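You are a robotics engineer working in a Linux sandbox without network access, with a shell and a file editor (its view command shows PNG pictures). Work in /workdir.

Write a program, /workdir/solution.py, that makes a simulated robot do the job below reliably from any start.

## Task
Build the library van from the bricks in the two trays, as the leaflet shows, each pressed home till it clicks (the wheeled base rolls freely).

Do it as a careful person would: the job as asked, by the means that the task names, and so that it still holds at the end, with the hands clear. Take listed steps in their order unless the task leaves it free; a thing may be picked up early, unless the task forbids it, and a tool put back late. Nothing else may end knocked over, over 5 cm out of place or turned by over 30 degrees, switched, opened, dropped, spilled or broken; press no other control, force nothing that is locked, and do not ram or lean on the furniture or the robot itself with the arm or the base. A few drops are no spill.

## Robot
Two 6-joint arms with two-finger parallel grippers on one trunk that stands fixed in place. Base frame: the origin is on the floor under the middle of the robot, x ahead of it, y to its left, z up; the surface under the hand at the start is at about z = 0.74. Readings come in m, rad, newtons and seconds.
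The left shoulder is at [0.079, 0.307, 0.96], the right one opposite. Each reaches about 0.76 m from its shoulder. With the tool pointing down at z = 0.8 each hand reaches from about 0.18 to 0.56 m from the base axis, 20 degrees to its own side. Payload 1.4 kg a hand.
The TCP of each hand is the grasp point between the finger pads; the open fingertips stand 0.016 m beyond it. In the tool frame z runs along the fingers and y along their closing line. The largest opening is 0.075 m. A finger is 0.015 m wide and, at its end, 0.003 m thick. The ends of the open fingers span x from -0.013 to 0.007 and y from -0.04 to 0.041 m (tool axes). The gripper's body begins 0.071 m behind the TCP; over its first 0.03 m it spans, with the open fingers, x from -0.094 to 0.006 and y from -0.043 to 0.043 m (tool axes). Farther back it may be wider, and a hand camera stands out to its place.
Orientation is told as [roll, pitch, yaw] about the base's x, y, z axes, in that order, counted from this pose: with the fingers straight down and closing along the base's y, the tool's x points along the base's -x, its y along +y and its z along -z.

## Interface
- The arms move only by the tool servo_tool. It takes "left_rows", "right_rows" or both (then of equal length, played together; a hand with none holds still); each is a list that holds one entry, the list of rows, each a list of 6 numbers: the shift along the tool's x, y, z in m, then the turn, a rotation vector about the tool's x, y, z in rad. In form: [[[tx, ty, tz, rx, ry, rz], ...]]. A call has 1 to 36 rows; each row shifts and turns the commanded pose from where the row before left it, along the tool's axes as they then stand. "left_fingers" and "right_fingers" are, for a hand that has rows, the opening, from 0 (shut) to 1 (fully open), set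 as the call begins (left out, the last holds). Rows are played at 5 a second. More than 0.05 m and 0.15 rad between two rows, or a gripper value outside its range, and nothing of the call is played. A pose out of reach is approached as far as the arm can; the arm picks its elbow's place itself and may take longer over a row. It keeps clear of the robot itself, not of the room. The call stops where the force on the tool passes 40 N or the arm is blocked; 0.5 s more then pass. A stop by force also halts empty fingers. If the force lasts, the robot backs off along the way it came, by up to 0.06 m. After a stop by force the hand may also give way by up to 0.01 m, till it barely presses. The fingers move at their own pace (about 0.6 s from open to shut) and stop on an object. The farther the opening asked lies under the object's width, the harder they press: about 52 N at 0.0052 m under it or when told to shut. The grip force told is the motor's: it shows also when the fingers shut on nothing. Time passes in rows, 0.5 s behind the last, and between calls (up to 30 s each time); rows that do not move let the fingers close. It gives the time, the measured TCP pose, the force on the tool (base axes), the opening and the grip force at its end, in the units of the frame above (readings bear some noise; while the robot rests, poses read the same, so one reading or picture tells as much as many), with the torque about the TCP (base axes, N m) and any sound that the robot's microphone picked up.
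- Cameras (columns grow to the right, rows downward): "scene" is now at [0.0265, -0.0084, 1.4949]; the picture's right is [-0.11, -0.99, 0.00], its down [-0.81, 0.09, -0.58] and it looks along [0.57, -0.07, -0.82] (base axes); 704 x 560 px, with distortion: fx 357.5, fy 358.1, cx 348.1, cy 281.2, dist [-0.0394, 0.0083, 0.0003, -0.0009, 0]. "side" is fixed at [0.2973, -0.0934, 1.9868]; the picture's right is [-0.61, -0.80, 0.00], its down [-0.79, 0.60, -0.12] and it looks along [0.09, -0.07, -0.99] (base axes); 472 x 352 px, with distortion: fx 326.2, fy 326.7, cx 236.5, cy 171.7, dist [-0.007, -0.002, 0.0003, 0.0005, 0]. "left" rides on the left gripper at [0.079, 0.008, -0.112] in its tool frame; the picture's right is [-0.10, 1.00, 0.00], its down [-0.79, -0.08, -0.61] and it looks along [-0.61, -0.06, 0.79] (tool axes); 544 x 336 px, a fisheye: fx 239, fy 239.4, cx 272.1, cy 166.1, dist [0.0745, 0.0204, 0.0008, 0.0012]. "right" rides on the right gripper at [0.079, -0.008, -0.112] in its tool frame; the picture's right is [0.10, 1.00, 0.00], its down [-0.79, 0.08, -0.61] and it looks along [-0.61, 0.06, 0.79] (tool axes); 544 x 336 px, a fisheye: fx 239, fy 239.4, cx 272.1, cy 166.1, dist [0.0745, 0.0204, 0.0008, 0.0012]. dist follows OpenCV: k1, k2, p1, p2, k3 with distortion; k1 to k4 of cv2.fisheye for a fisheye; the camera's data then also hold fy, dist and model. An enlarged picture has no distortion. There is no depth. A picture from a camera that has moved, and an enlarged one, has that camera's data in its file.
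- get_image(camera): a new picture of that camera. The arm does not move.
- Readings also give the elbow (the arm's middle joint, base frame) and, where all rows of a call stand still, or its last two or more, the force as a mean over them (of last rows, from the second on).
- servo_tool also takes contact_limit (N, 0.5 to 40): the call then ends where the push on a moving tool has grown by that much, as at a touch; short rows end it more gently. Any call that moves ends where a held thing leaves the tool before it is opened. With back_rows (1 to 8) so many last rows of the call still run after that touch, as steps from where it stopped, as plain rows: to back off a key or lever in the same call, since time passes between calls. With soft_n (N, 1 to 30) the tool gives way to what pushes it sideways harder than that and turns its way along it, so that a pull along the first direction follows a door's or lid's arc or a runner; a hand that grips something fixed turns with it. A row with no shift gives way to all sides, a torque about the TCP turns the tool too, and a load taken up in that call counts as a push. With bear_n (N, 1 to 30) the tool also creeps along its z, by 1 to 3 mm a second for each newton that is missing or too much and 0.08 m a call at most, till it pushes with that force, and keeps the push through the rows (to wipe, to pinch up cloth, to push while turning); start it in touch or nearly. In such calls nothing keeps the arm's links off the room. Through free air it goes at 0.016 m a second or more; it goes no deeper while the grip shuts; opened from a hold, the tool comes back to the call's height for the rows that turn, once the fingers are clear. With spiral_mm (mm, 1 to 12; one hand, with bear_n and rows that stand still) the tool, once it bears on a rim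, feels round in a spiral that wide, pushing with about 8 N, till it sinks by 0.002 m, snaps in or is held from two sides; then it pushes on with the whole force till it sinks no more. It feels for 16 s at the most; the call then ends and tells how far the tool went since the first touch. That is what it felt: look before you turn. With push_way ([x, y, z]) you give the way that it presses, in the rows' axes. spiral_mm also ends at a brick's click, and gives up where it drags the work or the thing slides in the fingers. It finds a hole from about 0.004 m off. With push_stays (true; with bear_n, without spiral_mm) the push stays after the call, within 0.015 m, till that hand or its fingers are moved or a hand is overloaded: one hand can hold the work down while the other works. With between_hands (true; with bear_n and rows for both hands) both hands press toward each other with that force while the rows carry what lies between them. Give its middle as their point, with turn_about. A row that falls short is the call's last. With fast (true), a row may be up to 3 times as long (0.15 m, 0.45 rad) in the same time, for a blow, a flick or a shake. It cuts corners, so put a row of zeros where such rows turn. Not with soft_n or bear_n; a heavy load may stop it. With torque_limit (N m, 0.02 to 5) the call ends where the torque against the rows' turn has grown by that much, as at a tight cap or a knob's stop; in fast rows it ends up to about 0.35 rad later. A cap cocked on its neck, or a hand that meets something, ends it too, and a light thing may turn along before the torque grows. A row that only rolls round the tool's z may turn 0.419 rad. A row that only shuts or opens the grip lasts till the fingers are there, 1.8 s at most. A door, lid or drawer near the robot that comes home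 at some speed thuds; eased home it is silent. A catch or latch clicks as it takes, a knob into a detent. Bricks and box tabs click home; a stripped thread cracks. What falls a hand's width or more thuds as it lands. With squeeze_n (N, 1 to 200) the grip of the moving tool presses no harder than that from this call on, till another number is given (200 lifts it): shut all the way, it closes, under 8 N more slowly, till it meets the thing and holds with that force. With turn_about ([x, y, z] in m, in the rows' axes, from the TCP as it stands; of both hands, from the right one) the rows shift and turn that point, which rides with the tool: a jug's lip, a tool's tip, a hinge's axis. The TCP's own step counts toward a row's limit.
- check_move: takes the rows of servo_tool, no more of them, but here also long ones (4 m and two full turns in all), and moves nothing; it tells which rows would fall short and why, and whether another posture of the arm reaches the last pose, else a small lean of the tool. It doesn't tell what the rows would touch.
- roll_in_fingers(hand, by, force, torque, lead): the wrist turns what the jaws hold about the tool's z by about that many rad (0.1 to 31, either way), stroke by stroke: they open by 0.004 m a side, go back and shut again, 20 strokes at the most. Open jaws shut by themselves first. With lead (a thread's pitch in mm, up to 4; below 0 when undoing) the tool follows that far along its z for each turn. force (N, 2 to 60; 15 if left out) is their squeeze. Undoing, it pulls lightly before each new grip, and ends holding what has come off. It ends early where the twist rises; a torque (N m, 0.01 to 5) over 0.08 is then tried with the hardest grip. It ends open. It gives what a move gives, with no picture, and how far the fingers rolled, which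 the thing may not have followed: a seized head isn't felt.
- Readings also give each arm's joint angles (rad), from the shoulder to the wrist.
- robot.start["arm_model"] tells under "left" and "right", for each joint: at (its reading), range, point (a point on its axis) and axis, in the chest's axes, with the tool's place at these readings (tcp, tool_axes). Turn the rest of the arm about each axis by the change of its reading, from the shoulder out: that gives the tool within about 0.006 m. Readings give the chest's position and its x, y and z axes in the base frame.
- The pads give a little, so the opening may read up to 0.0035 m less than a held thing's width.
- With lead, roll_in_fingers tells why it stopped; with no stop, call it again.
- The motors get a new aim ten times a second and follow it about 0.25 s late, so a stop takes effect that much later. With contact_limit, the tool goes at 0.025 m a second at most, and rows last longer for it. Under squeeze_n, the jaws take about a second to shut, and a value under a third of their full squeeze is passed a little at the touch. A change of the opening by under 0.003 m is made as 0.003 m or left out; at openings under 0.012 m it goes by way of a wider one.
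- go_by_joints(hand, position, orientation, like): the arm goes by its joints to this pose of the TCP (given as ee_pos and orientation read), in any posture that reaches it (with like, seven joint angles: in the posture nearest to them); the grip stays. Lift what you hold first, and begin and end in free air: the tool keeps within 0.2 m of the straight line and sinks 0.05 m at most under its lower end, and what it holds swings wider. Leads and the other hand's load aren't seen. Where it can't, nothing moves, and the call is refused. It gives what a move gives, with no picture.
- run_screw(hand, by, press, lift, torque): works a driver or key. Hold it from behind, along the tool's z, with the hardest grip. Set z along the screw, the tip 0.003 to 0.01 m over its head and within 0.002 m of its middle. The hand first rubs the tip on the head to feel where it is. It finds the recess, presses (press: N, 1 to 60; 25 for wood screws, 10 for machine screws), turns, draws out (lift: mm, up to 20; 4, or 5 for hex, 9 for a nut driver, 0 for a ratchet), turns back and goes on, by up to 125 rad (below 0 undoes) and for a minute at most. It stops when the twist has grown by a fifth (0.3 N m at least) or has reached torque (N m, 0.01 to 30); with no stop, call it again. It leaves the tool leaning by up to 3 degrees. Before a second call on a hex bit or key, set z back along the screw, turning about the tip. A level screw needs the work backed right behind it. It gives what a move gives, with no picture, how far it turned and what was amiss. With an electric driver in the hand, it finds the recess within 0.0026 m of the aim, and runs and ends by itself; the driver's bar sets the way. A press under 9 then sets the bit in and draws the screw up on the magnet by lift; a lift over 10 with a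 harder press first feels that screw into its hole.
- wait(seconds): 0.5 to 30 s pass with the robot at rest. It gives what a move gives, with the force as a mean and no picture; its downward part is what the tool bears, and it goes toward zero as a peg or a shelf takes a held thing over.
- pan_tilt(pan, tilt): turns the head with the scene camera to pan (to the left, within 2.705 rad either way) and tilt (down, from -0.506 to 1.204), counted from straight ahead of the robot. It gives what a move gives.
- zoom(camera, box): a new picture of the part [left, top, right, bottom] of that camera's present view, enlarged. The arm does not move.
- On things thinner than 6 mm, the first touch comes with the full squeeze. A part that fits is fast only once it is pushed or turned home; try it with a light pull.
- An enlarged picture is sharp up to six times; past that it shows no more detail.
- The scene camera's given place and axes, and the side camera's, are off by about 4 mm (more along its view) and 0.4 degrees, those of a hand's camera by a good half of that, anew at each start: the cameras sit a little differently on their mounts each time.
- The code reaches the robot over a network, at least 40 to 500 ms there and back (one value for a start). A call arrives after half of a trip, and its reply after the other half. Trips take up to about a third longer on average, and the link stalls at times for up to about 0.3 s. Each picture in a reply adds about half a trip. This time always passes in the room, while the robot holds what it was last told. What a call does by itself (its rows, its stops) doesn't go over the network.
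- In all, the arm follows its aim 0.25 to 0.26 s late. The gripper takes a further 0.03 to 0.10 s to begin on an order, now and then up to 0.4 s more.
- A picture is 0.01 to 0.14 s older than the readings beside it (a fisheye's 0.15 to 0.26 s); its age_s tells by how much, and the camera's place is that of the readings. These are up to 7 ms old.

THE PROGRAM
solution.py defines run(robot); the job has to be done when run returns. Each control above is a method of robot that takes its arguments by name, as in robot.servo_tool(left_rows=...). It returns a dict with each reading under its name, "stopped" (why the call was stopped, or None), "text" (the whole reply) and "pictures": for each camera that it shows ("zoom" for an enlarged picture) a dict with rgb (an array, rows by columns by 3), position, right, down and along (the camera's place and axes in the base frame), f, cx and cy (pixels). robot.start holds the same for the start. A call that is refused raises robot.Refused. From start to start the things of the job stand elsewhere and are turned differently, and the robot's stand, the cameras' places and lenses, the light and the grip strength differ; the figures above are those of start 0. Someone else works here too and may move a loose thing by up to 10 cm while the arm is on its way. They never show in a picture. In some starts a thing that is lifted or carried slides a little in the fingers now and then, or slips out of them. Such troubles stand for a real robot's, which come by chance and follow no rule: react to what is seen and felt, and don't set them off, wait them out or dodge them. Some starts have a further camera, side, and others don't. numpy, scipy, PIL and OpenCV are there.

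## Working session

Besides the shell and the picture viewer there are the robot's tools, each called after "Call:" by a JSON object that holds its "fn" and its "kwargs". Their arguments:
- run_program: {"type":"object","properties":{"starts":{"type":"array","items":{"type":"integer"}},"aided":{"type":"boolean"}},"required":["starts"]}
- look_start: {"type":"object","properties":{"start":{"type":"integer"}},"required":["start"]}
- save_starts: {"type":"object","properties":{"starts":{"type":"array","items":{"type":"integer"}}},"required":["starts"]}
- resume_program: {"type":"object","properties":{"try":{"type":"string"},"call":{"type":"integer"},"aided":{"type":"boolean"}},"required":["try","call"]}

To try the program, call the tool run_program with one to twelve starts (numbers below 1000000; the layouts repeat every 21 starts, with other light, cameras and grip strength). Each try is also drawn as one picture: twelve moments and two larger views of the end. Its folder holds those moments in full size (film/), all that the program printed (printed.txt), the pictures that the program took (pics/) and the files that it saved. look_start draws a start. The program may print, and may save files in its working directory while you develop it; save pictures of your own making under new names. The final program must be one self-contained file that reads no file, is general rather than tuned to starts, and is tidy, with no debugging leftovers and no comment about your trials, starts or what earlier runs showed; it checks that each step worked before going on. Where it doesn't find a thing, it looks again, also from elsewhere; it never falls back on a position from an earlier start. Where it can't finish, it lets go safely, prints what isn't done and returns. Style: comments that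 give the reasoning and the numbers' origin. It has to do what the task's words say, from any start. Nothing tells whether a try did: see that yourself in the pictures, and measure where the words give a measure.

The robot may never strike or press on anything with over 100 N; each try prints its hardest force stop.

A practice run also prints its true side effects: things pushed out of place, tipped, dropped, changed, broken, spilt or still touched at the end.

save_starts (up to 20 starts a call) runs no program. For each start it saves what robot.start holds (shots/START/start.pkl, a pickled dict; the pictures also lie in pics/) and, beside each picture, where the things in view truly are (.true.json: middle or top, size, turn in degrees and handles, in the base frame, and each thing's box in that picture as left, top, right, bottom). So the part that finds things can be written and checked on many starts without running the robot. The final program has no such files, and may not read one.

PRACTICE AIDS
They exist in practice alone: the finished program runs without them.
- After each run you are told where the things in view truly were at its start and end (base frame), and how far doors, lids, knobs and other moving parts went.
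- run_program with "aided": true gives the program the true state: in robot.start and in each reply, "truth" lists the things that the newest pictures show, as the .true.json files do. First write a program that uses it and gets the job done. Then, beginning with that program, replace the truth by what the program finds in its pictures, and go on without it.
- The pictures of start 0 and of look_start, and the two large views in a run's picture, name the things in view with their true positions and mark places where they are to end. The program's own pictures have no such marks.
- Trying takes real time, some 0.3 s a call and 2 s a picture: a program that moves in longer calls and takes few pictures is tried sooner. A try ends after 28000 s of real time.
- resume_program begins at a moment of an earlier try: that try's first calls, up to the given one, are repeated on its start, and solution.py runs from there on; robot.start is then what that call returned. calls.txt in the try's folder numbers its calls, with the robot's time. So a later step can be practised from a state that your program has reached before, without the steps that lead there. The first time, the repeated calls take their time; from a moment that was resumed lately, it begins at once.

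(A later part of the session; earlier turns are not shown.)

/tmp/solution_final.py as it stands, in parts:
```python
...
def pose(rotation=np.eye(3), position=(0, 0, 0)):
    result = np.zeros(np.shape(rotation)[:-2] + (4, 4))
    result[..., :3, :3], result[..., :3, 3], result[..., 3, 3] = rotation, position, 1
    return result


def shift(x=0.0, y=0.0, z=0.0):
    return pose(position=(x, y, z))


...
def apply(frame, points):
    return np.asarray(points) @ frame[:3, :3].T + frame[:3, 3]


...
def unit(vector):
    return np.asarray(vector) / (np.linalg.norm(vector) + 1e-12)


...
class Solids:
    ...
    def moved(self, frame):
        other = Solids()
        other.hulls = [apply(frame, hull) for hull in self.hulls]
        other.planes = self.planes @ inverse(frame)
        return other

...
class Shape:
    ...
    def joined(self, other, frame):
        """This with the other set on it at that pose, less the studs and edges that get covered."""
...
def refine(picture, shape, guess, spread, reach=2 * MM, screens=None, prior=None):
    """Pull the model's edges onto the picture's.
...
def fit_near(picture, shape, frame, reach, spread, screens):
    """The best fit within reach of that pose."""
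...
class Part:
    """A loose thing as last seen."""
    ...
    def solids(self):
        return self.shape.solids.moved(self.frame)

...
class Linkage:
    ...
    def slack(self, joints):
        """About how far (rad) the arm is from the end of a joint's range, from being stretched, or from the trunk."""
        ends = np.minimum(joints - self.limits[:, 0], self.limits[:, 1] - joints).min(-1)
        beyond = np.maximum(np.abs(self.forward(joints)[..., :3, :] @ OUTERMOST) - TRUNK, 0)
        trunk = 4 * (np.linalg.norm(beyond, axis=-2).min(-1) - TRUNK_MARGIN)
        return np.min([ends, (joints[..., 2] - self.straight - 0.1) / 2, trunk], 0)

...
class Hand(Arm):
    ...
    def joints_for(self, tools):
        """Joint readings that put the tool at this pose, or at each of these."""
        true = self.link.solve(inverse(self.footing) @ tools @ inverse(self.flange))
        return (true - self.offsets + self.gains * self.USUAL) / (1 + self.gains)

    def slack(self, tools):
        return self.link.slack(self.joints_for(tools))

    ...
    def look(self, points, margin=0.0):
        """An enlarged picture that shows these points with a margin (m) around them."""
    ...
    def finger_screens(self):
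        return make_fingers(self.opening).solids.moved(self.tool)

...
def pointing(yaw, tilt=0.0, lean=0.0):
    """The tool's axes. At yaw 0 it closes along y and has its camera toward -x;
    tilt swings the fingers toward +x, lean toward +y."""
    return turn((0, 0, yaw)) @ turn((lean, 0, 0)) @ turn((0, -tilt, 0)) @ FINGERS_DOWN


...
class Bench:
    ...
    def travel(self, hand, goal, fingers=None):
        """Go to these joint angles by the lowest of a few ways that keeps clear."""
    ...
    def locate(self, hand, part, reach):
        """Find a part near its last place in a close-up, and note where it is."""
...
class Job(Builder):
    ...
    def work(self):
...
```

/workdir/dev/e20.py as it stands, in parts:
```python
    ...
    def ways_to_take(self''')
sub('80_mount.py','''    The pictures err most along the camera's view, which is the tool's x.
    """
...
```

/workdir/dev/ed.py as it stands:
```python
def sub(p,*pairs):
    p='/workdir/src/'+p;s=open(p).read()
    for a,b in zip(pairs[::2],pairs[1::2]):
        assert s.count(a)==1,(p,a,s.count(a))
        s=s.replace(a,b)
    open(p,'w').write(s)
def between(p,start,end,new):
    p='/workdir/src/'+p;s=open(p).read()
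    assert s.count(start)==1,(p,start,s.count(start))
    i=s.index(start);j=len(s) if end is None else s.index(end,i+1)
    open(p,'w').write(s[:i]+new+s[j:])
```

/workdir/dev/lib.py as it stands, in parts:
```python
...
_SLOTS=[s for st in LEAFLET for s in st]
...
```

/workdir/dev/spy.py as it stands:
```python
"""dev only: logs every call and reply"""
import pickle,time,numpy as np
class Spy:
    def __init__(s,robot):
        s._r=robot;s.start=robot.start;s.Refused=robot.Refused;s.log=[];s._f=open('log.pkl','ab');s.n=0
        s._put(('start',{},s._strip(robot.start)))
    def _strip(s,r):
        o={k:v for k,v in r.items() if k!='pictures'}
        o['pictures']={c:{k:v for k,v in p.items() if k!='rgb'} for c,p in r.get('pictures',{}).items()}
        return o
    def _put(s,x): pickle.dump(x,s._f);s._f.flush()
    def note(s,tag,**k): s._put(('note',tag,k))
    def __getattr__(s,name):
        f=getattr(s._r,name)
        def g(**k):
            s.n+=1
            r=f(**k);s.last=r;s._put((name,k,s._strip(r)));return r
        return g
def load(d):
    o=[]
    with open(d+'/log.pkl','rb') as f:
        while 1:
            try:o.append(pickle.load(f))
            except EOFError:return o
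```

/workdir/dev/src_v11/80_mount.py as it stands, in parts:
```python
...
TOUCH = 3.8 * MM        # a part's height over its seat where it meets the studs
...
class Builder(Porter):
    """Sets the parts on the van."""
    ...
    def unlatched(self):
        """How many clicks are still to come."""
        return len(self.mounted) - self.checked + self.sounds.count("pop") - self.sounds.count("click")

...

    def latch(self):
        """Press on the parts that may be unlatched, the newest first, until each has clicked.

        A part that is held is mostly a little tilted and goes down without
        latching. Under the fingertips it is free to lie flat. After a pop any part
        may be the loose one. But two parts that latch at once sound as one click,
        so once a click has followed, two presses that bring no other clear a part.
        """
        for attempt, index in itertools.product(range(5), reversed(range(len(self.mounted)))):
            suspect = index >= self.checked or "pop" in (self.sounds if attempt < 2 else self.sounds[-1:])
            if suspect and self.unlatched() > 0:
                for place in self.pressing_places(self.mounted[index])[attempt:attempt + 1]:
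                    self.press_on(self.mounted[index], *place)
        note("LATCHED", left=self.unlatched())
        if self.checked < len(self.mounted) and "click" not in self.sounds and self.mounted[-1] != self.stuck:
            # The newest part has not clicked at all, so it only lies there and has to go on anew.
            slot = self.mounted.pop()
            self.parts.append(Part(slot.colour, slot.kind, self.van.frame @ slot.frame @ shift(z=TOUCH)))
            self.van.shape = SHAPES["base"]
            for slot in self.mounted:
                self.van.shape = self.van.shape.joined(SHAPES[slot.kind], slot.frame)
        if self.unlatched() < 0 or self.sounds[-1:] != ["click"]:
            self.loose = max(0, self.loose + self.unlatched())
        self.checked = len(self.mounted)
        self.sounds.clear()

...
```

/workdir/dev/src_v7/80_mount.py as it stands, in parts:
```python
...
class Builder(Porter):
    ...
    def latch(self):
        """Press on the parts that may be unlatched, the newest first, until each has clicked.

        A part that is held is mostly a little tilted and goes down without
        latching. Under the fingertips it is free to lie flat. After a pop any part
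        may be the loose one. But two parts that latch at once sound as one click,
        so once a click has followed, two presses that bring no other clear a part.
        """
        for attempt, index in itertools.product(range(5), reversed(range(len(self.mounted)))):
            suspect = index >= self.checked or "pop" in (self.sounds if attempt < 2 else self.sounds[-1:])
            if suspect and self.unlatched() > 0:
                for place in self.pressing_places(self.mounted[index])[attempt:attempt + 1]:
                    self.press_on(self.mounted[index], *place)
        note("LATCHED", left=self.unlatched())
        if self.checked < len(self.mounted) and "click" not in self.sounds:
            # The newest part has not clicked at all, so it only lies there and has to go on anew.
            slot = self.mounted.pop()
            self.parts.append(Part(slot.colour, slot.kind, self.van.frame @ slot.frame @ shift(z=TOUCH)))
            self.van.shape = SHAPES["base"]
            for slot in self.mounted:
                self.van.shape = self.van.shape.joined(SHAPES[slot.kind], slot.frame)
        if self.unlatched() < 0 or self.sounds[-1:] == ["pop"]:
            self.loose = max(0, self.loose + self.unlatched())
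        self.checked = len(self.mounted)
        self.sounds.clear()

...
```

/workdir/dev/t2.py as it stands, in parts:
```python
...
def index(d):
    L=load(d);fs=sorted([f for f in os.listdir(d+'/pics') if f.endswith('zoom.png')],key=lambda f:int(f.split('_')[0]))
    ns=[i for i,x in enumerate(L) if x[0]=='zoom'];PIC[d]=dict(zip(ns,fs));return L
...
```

Call:
{"fn": "resume_program", "kwargs": {"try": "056_start184", "call": 491, "aided": true}}

```text
start 184: the program ran to its end; ended at 975 s after 2 calls; force stops 0; side effects: van is still touched; picture: runs/059_start184/film.png
truly, at the start (base frame, m): black wheeled base middle [0.534, -0.041, 0.758], turned 73.0 degrees; teal two-by-four brick middle [0.604, -0.231, 0.752], turned 96.0 degrees; teal two-by-four brick middle [0.444, -0.198, 0.752], turned 51.0 degrees; teal two-by-four brick middle [0.453, 0.207, 0.758], turned 64.0 degrees; teal two-by-four sloped brick middle [0.664, -0.168, 0.752], turned -172.0 degrees; red one-by-two brick middle [0.659, 0.029, 0.752], turned 22.0 degrees; yellow one-by-two brick middle [0.403, 0.125, 0.758], turned 164.0 degrees; blue one-by-two brick middle [0.635, 0.195, 0.758], turned -94.0 degrees; green one-by-two brick middle [0.539, -0.519, 0.758], turned 91.0 degrees; purple one-by-two brick middle [0.359, -0.108, 0.752], turned -73.0 degrees; orange one-by-two brick middle [0.491, 0.429, 0.752], turned 44.0 degrees; white one-by-two window frame middle [0.411, -0.518, 0.767], turned -171.0 degrees; white one-by-two window frame middle [0.646, -0.387, 0.767], turned 82.0 degrees; white one-by-four window frame middle [0.521, -0.18, 0.761], turned -148.0 degrees; white one-by-four window frame middle [0.342, -0.207, 0.761], turned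 172.0 degrees; teal two-by-four building plate middle [0.316, 0.139, 0.745], turned 81.0 degrees
truly, at the end (base frame, m): black wheeled base middle [0.396, -0.184, 0.758], turned 111.0 degrees; teal two-by-four brick middle [0.391, -0.169, 0.784], turned 21.0 degrees; teal two-by-four brick middle [0.393, -0.219, 0.784], turned -69.0 degrees; teal two-by-four brick middle [0.423, -0.208, 0.784], turned 111.0 degrees; teal two-by-four sloped brick middle [0.38, -0.139, 0.784], turned 111.0 degrees; red one-by-two brick middle [0.41, -0.221, 0.803], turned 21.0 degrees; yellow one-by-two brick middle [0.405, -0.206, 0.803], turned -160.0 degrees; blue one-by-two brick middle [0.399, -0.191, 0.803], turned -161.0 degrees; green one-by-two brick middle [0.539, -0.519, 0.758], turned 91.0 degrees; purple one-by-two brick middle [0.328, -0.074, 0.752], turned -120.0 degrees; orange one-by-two brick middle [0.491, 0.429, 0.752], turned 44.0 degrees; white one-by-two window frame middle [0.411, -0.518, 0.767], turned -171.0 degrees; white one-by-two window frame middle [0.646, -0.387, 0.767], turned 82.0 degrees; white one-by-four window frame middle [0.495, -0.149, 0.761], turned -165.0 degrees; white one-by-four window frame middle [0.422, -0.422, 0.767], turned 150.0 degrees; teal two-by-four building plate middle [0.316, 0.139, 0.745], turned 81.0 degrees
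None 973.4
{'name': 'black wheeled base', 'centre': [0.397, -0.184, 0.758], 'size': [0.128, 0.09, 0.036], 'yaw': 111.0, 'tilt': 0, 'foot_top_z': [0.74, 0.776]}
{'name': 'red one-by-two brick', 'centre': [0.411, -0.222, 0.803], 'size': [0.032, 0.016, 0.023], 'yaw': 21.0, 'tilt': 1, 'foot_top_z': [0.791, 0.815]}
{'name': 'yellow one-by-two brick', 'centre': [0.405, -0.207, 0.803], 'size': [0.032, 0.016, 0.023], 'yaw': -160.0, 'tilt': 0, 'foot_top_z': [0.791, 0.815]}
{'name': 'blue one-by-two brick', 'centre': [0.399, -0.191, 0.806], 'size': [0.032, 0.016, 0.023], 'yaw': -161.0, 'tilt': 1, 'foot_top_z': [0.795, 0.818]}
click
{'name': 'black wheeled base', 'centre': [0.396, -0.184, 0.758], 'size': [0.128, 0.09, 0.036], 'yaw': 111.0, 'tilt': 0, 'foot_top_z': [0.74, 0.776]}
{'name': 'red one-by-two brick', 'centre': [0.41, -0.221, 0.803], 'size': [0.032, 0.016, 0.023], 'yaw': 21.0, 'tilt': 1, 'foot_top_z': [0.791, 0.815]}
{'name': 'yellow one-by-two brick', 'centre': [0.405, -0.206, 0.803], 'size': [0.032, 0.016, 0.023], 'yaw': -160.0, 'tilt': 0, 'foot_top_z': [0.791, 0.815]}
{'name': 'blue one-by-two brick', 'centre': [0.399, -0.191, 0.803], 'size': [0.032, 0.016, 0.023], 'yaw': -161.0, 'tilt': 0, 'foot_top_z': [0.791, 0.815]}
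```

```bash
cd /workdir && cat > solution.py <<'E'
import time
def blue(r): return [t['centre'] for t in r.get('truth',[]) if 'blue' in t['name']]
def run(robot):
    print(robot.start.get('heard'), robot.start['time'], blue(robot.start))
    r=robot.zoom(camera='right',box=[220,150,320,250]); print('zoom',[k for k in r], r.get('heard'), r['text'][:200], blue(r))
    time.sleep(0.3)
    r=robot.servo_tool(right_rows=[[[0]*6]*2]); print('servo',r.get('heard'),r['time'],blue(r))
    r=robot.zoom(camera='right',box=[220,150,320,250]); print('zoom', r.get('heard'), r['text'][:200], blue(r))
    r=robot.wait(seconds=0.5); print('wait',r.get('heard'),r['time'],blue(r))
E
```

```text
(no output)
```

Call:
{"fn": "resume_program", "kwargs": {"try": "056_start184", "call": 491, "aided": true}}

```text
start 184: the program ran to its end; ended at 977 s after 4 calls; force stops 0; side effects: van is still touched; picture: runs/060_start184/film.png
truly, at the start (base frame, m): black wheeled base middle [0.534, -0.041, 0.758], turned 73.0 degrees; teal two-by-four brick middle [0.604, -0.231, 0.752], turned 96.0 degrees; teal two-by-four brick middle [0.444, -0.198, 0.752], turned 51.0 degrees; teal two-by-four brick middle [0.453, 0.207, 0.758], turned 64.0 degrees; teal two-by-four sloped brick middle [0.664, -0.168, 0.752], turned -172.0 degrees; red one-by-two brick middle [0.659, 0.029, 0.752], turned 22.0 degrees; yellow one-by-two brick middle [0.403, 0.125, 0.758], turned 164.0 degrees; blue one-by-two brick middle [0.635, 0.195, 0.758], turned -94.0 degrees; green one-by-two brick middle [0.539, -0.519, 0.758], turned 91.0 degrees; purple one-by-two brick middle [0.359, -0.108, 0.752], turned -73.0 degrees; orange one-by-two brick middle [0.491, 0.429, 0.752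], turned 44.0 degrees; white one-by-two window frame middle [0.411, -0.518, 0.767], turned -171.0 degrees; white one-by-two window frame middle [0.646, -0.387, 0.767], turned 82.0 degrees; white one-by-four window frame middle [0.521, -0.18, 0.761], turned -148.0 degrees; white one-by-four window frame middle [0.342, -0.207, 0.761], turned 172.0 degrees; teal two-by-four building plate middle [0.316, 0.139, 0.745], turned 81.0 degrees
truly, at the end (base frame, m): black wheeled base middle [0.396, -0.184, 0.758], turned 111.0 degrees; teal two-by-four brick middle [0.391, -0.169, 0.784], turned 21.0 degrees; teal two-by-four brick middle [0.393, -0.219, 0.784], turned -69.0 degrees; teal two-by-four brick middle [0.423, -0.208, 0.784], turned 111.0 degrees; teal two-by-four sloped brick middle [0.38, -0.139, 0.784], turned 111.0 degrees; red one-by-two brick middle [0.41, -0.221, 0.803], turned 21.0 degrees; yellow one-by-two brick middle [0.405, -0.206, 0.803], turned -160.0 degrees; blue one-by-two brick middle [0.399, -0.191, 0.803], turned -161.0 degrees; green one-by-two brick middle [0.539, -0.519, 0.758], turned 91.0 degrees; purple one-by-two brick middle [0.328, -0.074, 0.752], turned -120.0 degrees; orange one-by-two brick middle [0.491, 0.429, 0.752], turned 44.0 degrees; white one-by-two window frame middle [0.411, -0.518, 0.767], turned -171.0 degrees; white one-by-two window frame middle [0.646, -0.387, 0.767], turned 82.0 degrees; white one-by-four window frame middle [0.495, -0.149, 0.761], turned -165.0 degrees; white one-by-four window frame middle [0.422, -0.422, 0.767], turned 150.0 degrees; teal two-by-four building plate middle [0.316, 0.139, 0.745], turned 81.0 degrees
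None 973.4 [[0.399, -0.191, 0.806]]
zoom ['stopped', 'text', '5.21 times; it has an f, cx and cy of its own', 'truth', 'pictures'] None 5.21 times; it has an f, cx and cy of its own [[0.399, -0.191, 0.803]]
servo None 975.2 [[0.399, -0.191, 0.803]]
zoom None 5.21 times; it has an f, cx and cy of its own [[0.399, -0.191, 0.803]]
wait None 976.9 [[0.399, -0.191, 0.803]]
```

```bash
cd /workdir && python dev/build.py && cat src/30_vision.py; for d in runs/0[45]*; do [ -f $d/keep.pkl ] && echo -n "$d:$(ls $d/pics 2>/dev/null | grep -c png) "; done; echo; df -h /workdir | tail -1; cat dev/x7.py | head -40; cat dev/ed.py
```

```text
/workdir/solution.py 2829 lines

# ---------------------------------------------------------------------------
# Fitting a model to a picture
# ---------------------------------------------------------------------------

class Picture:
    """An enlarged (so undistorted) picture, with the camera's pose in the base frame."""

    def __init__(self, data, camera=None):
        self.rgb = np.asarray(data["rgb"])
        self.f, self.centre = data["f"], np.array([data["cx"], data["cy"]])
        self.size = np.array(self.rgb.shape[1::-1])
        self.camera = camera_pose(data) if camera is None else camera
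        # How well a level's height and tilt are known in it: a hand's camera is less sure of its place.
        self.level_spread = (0.5 * MM, 0.005) if camera is None else (5 * MM, 0.02)
        self.smooth = cv2.GaussianBlur(self.rgb.astype(np.float32), (0, 0), 1.0)
        self.slopes = [cv2.Sobel(self.smooth, cv2.CV_32F, 1 - axis, axis, scale=1 / 8) for axis in (0, 1)]
        # What counts as a faint edge: well above the grain, and less where it is dark.
        grain = np.median(np.abs(self.slopes[0][::3, ::3]))
        light = cv2.blur(self.smooth.mean(2), (7, 7))
        self.faint = (1.0 + 4 * grain) * (0.35 + light / 220)
        self.fields = {}

    @property
    def eye(self):
        return self.camera[:3, 3]

    def cut_out(self, cut):
        """The part [rows, columns] as a picture of its own."""
        other = copy.copy(self)
        other.rgb, other.smooth, other.faint = self.rgb[cut], self.smooth[cut], self.faint[cut]
        other.slopes, other.fields = [slope[cut] for slope in self.slopes], {}
        other.centre = self.centre - (cut[1].start, cut[0].start)
        other.size = np.array(other.rgb.shape[1::-1])
        return other

    def project(self, points):
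        """Pixels and depths of base-frame points."""
        local = apply(inverse(self.camera), points)
        depth = np.maximum(local[..., 2:], 1e-3)
        return self.f * local[..., :2] / depth + self.centre, depth[..., 0]

    def on_level(self, pixels, height):
        """Where the rays of these pixels meet a level plane."""
        pixels = np.asarray(pixels, float)
        rays = np.concatenate([(pixels - self.centre) / self.f, np.ones_like(pixels[..., :1])], -1)
        rays = rays @ self.camera[:3, :3].T
        return self.eye + rays * (height - self.eye[2]) / rays[..., 2:]

    def holds(self, pixels, margin=2):
        return ((pixels > margin) & (pixels < self.size - 1 - margin)).all(-1)

    def scale_at(self, point):
        """Pixels per metre there."""
        return self.f / self.project(point)[1]

    def sample(self, image, pixels):
        pixels = np.asarray(pixels, np.float32)
        grid = pixels.reshape(len(pixels), -1, 2)
        found = cv2.remap(image, grid, None, cv2.INTER_LINEAR, borderMode=cv2.BORDER_REPLICATE)
        return found.reshape(pixels.shape[:-1] + image.shape[2:])

    def edges_across(self, pixels, normals, reach):
        """Offsets and weights (0 to 1) of all edges that cross each short search line."""
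        steps = np.arange(-reach - 1, reach + 2)
        spots = pixels[:, None] + steps[:, None] * normals[:, None]
        gx, gy = (self.sample(slope, spots) for slope in self.slopes)
        nx, ny = normals[:, 0, None, None], normals[:, 1, None, None]
        across = np.sqrt(((gx * nx + gy * ny) ** 2).mean(2))
        along = np.sqrt(((gx * ny - gy * nx) ** 2).mean(2))
        before, here, after = across[:, :-2], across[:, 1:-1], across[:, 2:]
        peak = (here > before) & (here >= after)
        offsets = steps[1:-1] + np.where(peak, 0.5 * (before - after) / (before - 2 * here + after - 1e-9), 0)
        faint = self.sample(self.faint, spots[:, 1:-1])
        clear = np.maximum(here - 1.5 * along[:, 1:-1], 0) ** 2
        return offsets, peak * clear / (here ** 2 + faint ** 2)

    def direction_field(self, shrink):
        """Edge direction (doubled angle) times certainty, at a coarser scale."""
        if shrink not in self.fields:
            small = cv2.resize(self.smooth, None, fx=1 / shrink, fy=1 / shrink, interpolation=cv2.INTER_AREA)
            faint = cv2.resize(self.faint, small.shape[1::-1], interpolation=cv2.INTER_AREA)
            gx, gy = (cv2.Sobel(small, cv2.CV_32F, 1 - axis, axis, scale=1 / 8) for axis in (0, 1))
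            xx, yy, xy = (gx * gx).mean(2), (gy * gy).mean(2), (gx * gy).mean(2)
            norm = xx + yy + (faint * (1 + 0.5 * shrink)) ** 2
            self.fields[shrink] = np.dstack([(xx - yy) / norm, 2 * xy / norm])
        return self.fields[shrink]


def camera_pose(data):
    return axes_pose([data[axis] for axis in ("right", "down", "along")], data["position"])


def visible_edges(picture, shape, frame, screens=None):
    """The model's edge points that neither it nor the screens (base frame) hide."""
    edges = shape.seen_from(apply(inverse(frame), picture.eye))
    if screens is not None:
        edges = edges[~screens.hide(apply(frame, edges[:, :3]), picture.eye, grow=0.7 * MM)]
    return edges


def trace(picture, edges, frame):
    """Pixels of edge points and the edges' normals in the picture."""
    pixels = picture.project(apply(frame, edges[:, :3]))[0]
    tangents = picture.project(apply(frame, edges[:, :3] + 1e-4 * edges[:, 3:]))[0] - pixels
    tangents /= np.linalg.norm(tangents, axis=1)[:, None] + 1e-12
    return pixels, tangents[:, ::-1] * (1, -1)


def search(picture, shape, guesses, reach, screens=None, cell=0.9 * MM, lying=True):
    """Slide each guess over the picture; give (score, pose) of its best match, best first.

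    A match scores the agreement of the edges' directions, which averages to
    nothing over clutter. The pose is moved along the level it is lying on, or
    else square to the line of sight.
    """
    scale = picture.scale_at(apply(guesses[0], shape.middle))
    if picture.f / scale < 0.03:    # at or behind the camera
        return []
    shrink = max(1, round(scale * cell))
    span = int(reach * scale / shrink) + 1
    field = cv2.copyMakeBorder(picture.direction_field(shrink), *[2 * span] * 4, cv2.BORDER_CONSTANT)
    windows = np.lib.stride_tricks.sliding_window_view(field, (2 * span + 1, 2 * span + 1), (0, 1))
    matches = []
    for guess in guesses:
        pixels, normals = trace(picture, visible_edges(picture, shape, guess, screens), guess)
        cells = np.rint((pixels + 0.5) / shrink - 0.5).astype(int) + span
        # One point to a cell, or a face seen edge-on would outweigh the rest; and 400 are enough.
        chosen = np.sort(np.unique(cells @ (1, 1j), return_index=True)[1])
        chosen = chosen[np.linspace(0, len(chosen) - 1, min(len(chosen), 400)).astype(int)]
        cells, normals = cells[chosen], normals[chosen]
        inside = ((cells >= 0) & (cells < windows.shape[1::-1])).all(1)
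        if inside.sum() < 12:
            continue
        nx, ny = normals[inside].T
        wanted = np.stack([nx * nx - ny * ny, 2 * nx * ny], 1).astype(np.float32)
        scores = np.tensordot(wanted, windows[cells[inside, 1], cells[inside, 0]], 2) / len(cells)
        row, column = np.unravel_index(scores.argmax(), scores.shape)
        middle = apply(guess, shape.middle)
        pixel = picture.project(middle)[0] + (np.array([column, row]) - span) * shrink
        ray = picture.camera[:3, :3] @ np.r_[(pixel - picture.centre) / picture.f, 1]
        normal = np.array([0, 0, 1]) if lying else ray
        spot = picture.eye + ray * ((middle - picture.eye) @ normal) / (ray @ normal)
        matches.append((float(scores.max()), pose(position=spot - middle) @ guess))
    return sorted(matches, key=lambda match: -match[0])


class Fit:
    """A fitted pose, the share of the model's edge points found there, and how many there are."""

    def __init__(self, frame, score=0.0, count=0):
        self.frame, self.score, self.count = frame, score, count


def lying_spread(sideways, height, tilt, yaw):
    """The spread, for refine, of something that lies on a level."""
    return [sideways, sideways, height, tilt, tilt, yaw]


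def refine(picture, shape, guess, spread, reach=2 * MM, screens=None, prior=None):
    """Pull the model's edges onto the picture's.

    spread: how far the pose may be from the prior (default: the guess), as three
    shifts and three turns in the base's axes. Every edge near a model point
    pulls on it, inside a window that narrows step by step.
    """
    frame, prior = guess, guess if prior is None else prior
    per_spread = np.kron(np.eye(2), prior[:3, :3]) / np.array(spread)[:, None]
    stiffness = per_spread.T @ per_spread
    scale = picture.scale_at(apply(guess, shape.middle))
    widest = np.clip(reach * scale, 2, 60)
    for stage, window in enumerate((widest, max(2.0, widest / 2), 2.0)):
        if stage != 1:
            edges = visible_edges(picture, shape, frame, screens)
        pixels, normals = trace(picture, edges, frame)
        inside = picture.holds(pixels)
        if inside.sum() < 12:
            return Fit(guess)
        points, pixels, normals = edges[inside, :3], pixels[inside], normals[inside]
        offsets, weights = picture.edges_across(pixels, normals, int(window) + 2)
        # How each point moves along its normal when the pose changes.
        local = inverse(picture.camera) @ frame
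        x, y, z = apply(local, points).T
        nx, ny = normals.T
        pull = np.stack([nx, ny, -(nx * x + ny * y) / z], 1) * (picture.f / z)[:, None] @ local[:3, :3]
        rates = np.hstack([pull, np.cross(points, pull)])
        away, change = twist_of(inverse(prior) @ frame), np.zeros(6)
        for width in np.geomspace(window / 2, max(0.8, window / 5), 7):
            near = weights * np.exp(-0.5 * ((offsets - (rates @ change)[:, None]) / width) ** 2)
            total = near.sum(1)
            targets = (near * offsets).sum(1) / (total + 1e-9)
            # Neighbouring points err alike, so each counts as thrice as vague as the window.
            trust = total / (total + 0.3) / (3 * width) ** 2
            normal = rates.T @ (rates * trust[:, None]) + stiffness
            change = np.linalg.solve(normal, rates.T @ (trust * targets) - stiffness @ away)
        frame = frame @ pose_of(change)
    # Points that fall together in the picture, as those of a face seen edge-on do, count as one.
    shares = 1 / cKDTree(pixels).query_ball_point(pixels, MM * scale, return_length=True)
    return Fit(frame, float(np.average(near.max(1), weights=shares)), shares.sum())


def evidence_of(fit, filled=1.0, coloured=False):
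    """Edges found count for a model and edges missed against it, so a small part does not
    win by fitting a piece of a large one. It also counts how far its colour fills it."""
    return fit.count * ((fit.score + 0.1 * coloured) * min(1.0, filled / 0.8) - 0.2)


def fit_near(picture, shape, frame, reach, spread, screens):
    """The best fit within reach of that pose."""
    # Sliding a guess over the picture keeps its size, so there are guesses at several distances.
    sight = unit(apply(frame, shape.middle) - picture.eye)
    depth, wide, guesses = reach * np.linalg.norm(sight[:2]) + 2 * MM, reach > 8 * MM, [frame]
    yaws = (-8, -4, 0, 4, 8) if wide else (0,)
    for far in (0, -0.4, 0.4, -0.8, 0.8) if wide else (0, -0.7, 0.7):
        yawed = [shift(*sight * depth * far) @ turned(frame, yaw * DEG) for yaw in yaws]
        guesses += [match for _, match in search(picture, shape, yawed, reach, screens, lying=False)[:1]]
    fit = max((refine(picture, shape, guess, spread, 3 * MM, screens) for guess in guesses), key=lambda fit: fit.score)
    return refine(picture, shape, fit.frame, spread, 1.2 * MM, screens)


def in_right_row(picture, shape, fit, spread, screens):
    """Studs repeat, so a fair fit can be whole rows off. This moves it to the best row."""
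    rows, columns = np.minimum(np.rint(shape.high[:2] / PITCH - 0.1), (3, 1))
    steps = [(x, 0) for x in range(-3, 4) if 0 < abs(x) <= rows] + [(0, y) for y in (-1, 1) if columns]
    while steps:
        other = max((refine(picture, shape, fit.frame @ shift(x * PITCH, y * PITCH), spread, 2 * MM, screens)
                     for x, y in steps), key=evidence_of)
        if evidence_of(other) < 1.1 * max(evidence_of(fit), 0) + 5:
            break
        fit = refine(picture, shape, other.frame, spread, 1.2 * MM, screens)
    return fit
runs/040_start144:0 runs/041_start144:0 runs/043_start127:0 runs/043_start128:0 runs/043_start129:0 runs/043_start130:0 runs/043_start134:0 runs/043_start136:0 runs/043_start137:0 runs/043_start140:0 runs/043_start142:0 runs/043_start143:0 runs/044_start130:0 runs/045_start143:350 runs/046_start136:62 runs/047_start137:39 runs/048_start143:128 runs/049_start143:295 runs/050_start143:135 runs/051_start143:37 runs/054_start131:0 runs/054_start133:0 runs/054_start139:0 runs/054_start149:0 runs/054_start151:0 runs/054_start158:0 runs/054_start161:0 runs/054_start165:0 runs/057_start184:250 
/dev/vda        252G   16G   66G  20% /
# dev only: falsifies the program's own belief of where a part is, to test how it copes with a part that is gone
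from lib import *
import lib
def go(robot,p):
    if abs(robot.start['pictures']['left']['position'][0]-0.2242)<2e-4 and abs(robot.start['pictures']['left']['position'][1]-0.3979)<2e-4: p=0
    job=Job(robot); rng=np.random.default_rng(int(robot.start['pictures']['left']['position'][0]*1e4))
    pick,locate,skip,done=Bench.pick,Bench.locate,[False],collections.Counter()
    def fake_pick(self,hand,part,grip):
        if part is not self.van and done[str(part)]<2 and not part.perched and not part.leaning and rng.random()<p:
            obs=self.obstacles(part)
            for _ in range(60):
                d,a=rng.uniform(.02,.1),rng.uniform(0,6.283)
                frame=self.furniture.settled(part.shape,shift(d*np.cos(a),d*np.sin(a))@part.frame); tool=frame@grip.tool
                if (ease(hand,tool)>0 and self.furniture.on_table(*frame[:2,3],.03) and obs.distance(apply(frame,box_points(part.shape.box.hulls[0],5*MM))+(0,0,2*MM)).min()>MM
                        and self.opening_for(tool,grip.width,obs)[1]>LEAST_ROOM):
                    skip[0]=rng.random()<.6; done[str(part)]+=1
                    note('FAKE',part=str(part),true=inverse(frame)@part.frame,late=skip[0])
                    part.frame,part.seen_as=frame,None
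                    break
        pick(self,hand,part,grip)
    def fake_locate(self,hand,part,reach):
        if skip[0]: skip[0]=False
        else: locate(self,hand,part,reach)
    Bench.pick,Bench.locate=fake_pick,fake_locate
    try: job.work()
    except Enough: pass
def sub(p,*pairs):
    p='/workdir/src/'+p;s=open(p).read()
    for a,b in zip(pairs[::2],pairs[1::2]):
        assert s.count(a)==1,(p,a,s.count(a))
        s=s.replace(a,b)
    open(p,'w').write(s)
def between(p,start,end,new):
    p='/workdir/src/'+p;s=open(p).read()
    assert s.count(start)==1,(p,start,s.count(start))
    i=s.index(start);j=len(s) if end is None else s.index(end,i+1)
    open(p,'w').write(s[:i]+new+s[j:])
```

```bash
cd /workdir/dev && cat > e47.py <<'E'
from ed import *
between('80_mount.py','''        if self.checked < len(self.mounted) and "click" not in self.sounds and''','''        if self.unlatched() < 0 or self.sounds''','''        if self.checked < len(self.mounted) and "click" not in self.sounds:
            self.judge_by_sight()
''')
sub('80_mount.py','''    def latch(self):
''','''    def off_seat(self, slot, below):
        """How far a part is off its seat on the rest of the van, across the camera's line of sight."""
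        hand, van, shape = self.builder, self.van, SHAPES[slot.kind]
        seat, fingers, spread = van.frame @ slot.frame, hand.finger_screens(), [0.002] * 3 + [0.008] * 3
        picture = hand.look(apply(seat, shape.corners), 0.025)
        rest = refine(picture, below, van.frame, spread, 1.5 * MM, fingers + shape.solids.moved(seat))
        seat, screens = rest.frame @ slot.frame, fingers + below.bodies.moved(shift(z=-2 * MM) @ rest.frame)
        part = fit_near(picture, shape, seat, 5 * MM, spread, screens)
        wanted, found = apply(seat, shape.middle), apply(part.frame, shape.middle)
        off = np.linalg.norm(np.cross(found - wanted, unit(wanted - picture.eye)))
        note("SIGHT", slot=str(slot), off=float(off * 1e3), scores=np.array([part.score, rest.score]), picture=picture,
             shapes=[(shape, part.frame), (below, rest.frame)], screens=[screens, fingers + shape.solids.moved(seat)],
             keep=(picture.rgb, picture.f, picture.centre, van.frame, [_SLOTS.index(s) for s in self.mounted], hand.tool, hand.opening))
        return off if min(part.score, rest.score) > 0.2 else np.inf

    def sits_flush(self, slot, below):
        """A part that has not latched springs back up by 3 mm, which is some 1.5 mm across the view.

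        From one side a shift can hide that, so it has to look flush from two.
        """
        hand, van, flush = self.builder, self.van, 0
        for yaw in range(0, 360, 90):
            view = pose(pointing(yaw * DEG), (*slot.frame[:2, 3], van.shape.high[2] + 0.022 + FINGERTIP))
            if flush < 2 and hand.slack(van.frame @ view) > 0.05:
                self.travel(hand, hand.joints_for(van.frame @ view), FULL_OPENING)
                self.locate(hand, van, 8 * MM)
                flush += self.off_seat(slot, below) < 0.7 * MM
        return flush == 2

    def judge_by_sight(self):
        """The newest part has given no click. Either that came while a picture was taken, when
        no sound is reported, or the part only lies there and has to go on anew."""
        slot, below = self.mounted[-1], SHAPES["base"]
        for other in self.mounted[:-1]:
            below = below.joined(SHAPES[other.kind], other.frame)
        if self.sits_flush(slot, below):
            self.sounds.insert(0, "click")
        elif slot != self.stuck:
            self.mounted.pop()
            self.van.shape = below
            self.parts.append(Part(slot.colour, slot.kind, self.van.frame @ slot.frame @ shift(z=TOUCH)))

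    def latch(self):
''')
E
python e47.py && cat > x8.py <<'E'
# dev only: looks at every part after it is let go, and withholds some clicks from the program
from lib import *
def go(robot,p,look=True):
    job=Job(robot); rng=np.random.default_rng(int(robot.start['pictures']['left']['position'][0]*1e4))
    latch,read,true=Builder.latch,Arm.read,[]
    def deaf_read(self,reply):
        heard=str(reply.get('heard')); true.extend(re.findall('click|pop',heard))
        if heard=='click' and 'pop' not in self.sounds and rng.random()<p:
            note('WITHHELD'); reply=dict(reply,heard=None)
        read(self,reply)
    def looking_latch(self):
        if look and self.checked<len(self.mounted):
            below=SHAPES['base']
            for o in self.mounted[:-1]: below=below.joined(SHAPES[o.kind],o.frame)
            before=list(true); flush=self.sits_flush(self.mounted[-1],below)
            note('VERDICT',slot=str(self.mounted[-1]),flush=flush,before=before,after=list(true))
        latch(self); note('AFTER',true=list(true),n=len(self.mounted),loose=self.loose); true.clear()
    Arm.read,Builder.latch=deaf_read,looking_latch
    try: job.work()
    except Enough: pass
E
cd .. && cat dev/gox.py; cat > solution.py <<'E'
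import os;os.environ["OMP_NUM_THREADS"]=os.environ["OPENBLAS_NUM_THREADS"]="1"
import sys; sys.path.insert(0,'/workdir/dev')
from lib import *
from spy import Spy
import x8
def run(robot):
    cv2.setNumThreads(1)
    robot=Spy(robot);SPY[0]=robot
    x8.go(robot,0.15)
E
python -c "
import sys; sys.path.insert(0,'dev')
import x8; print('ok')"; for d in runs/05[2356]_*; do [ $d != runs/056_start184 ] && [ -d $d/pics ] && (cd $d/pics; ls | sort -n | head -n -6 | xargs -r rm); done
```

```text
import sys
# usage: gox.py module try call
m,t,c=sys.argv[1:4]
open('/workdir/solution.py','w').write(f'''import os;os.environ["OMP_NUM_THREADS"]=os.environ["OPENBLAS_NUM_THREADS"]="1"
import sys; sys.path.insert(0,'/workdir/dev')
from lib import *
from spy import Spy
import {m}
def run(robot):
    cv2.setNumThreads(1)
    robot=Spy(robot);SPY[0]=robot
    {m}.go(restore(robot,'/workdir/runs/{t}/ck/{int(c):04d}.pkl',{t.split('start')[1]}))
''')
ok
```

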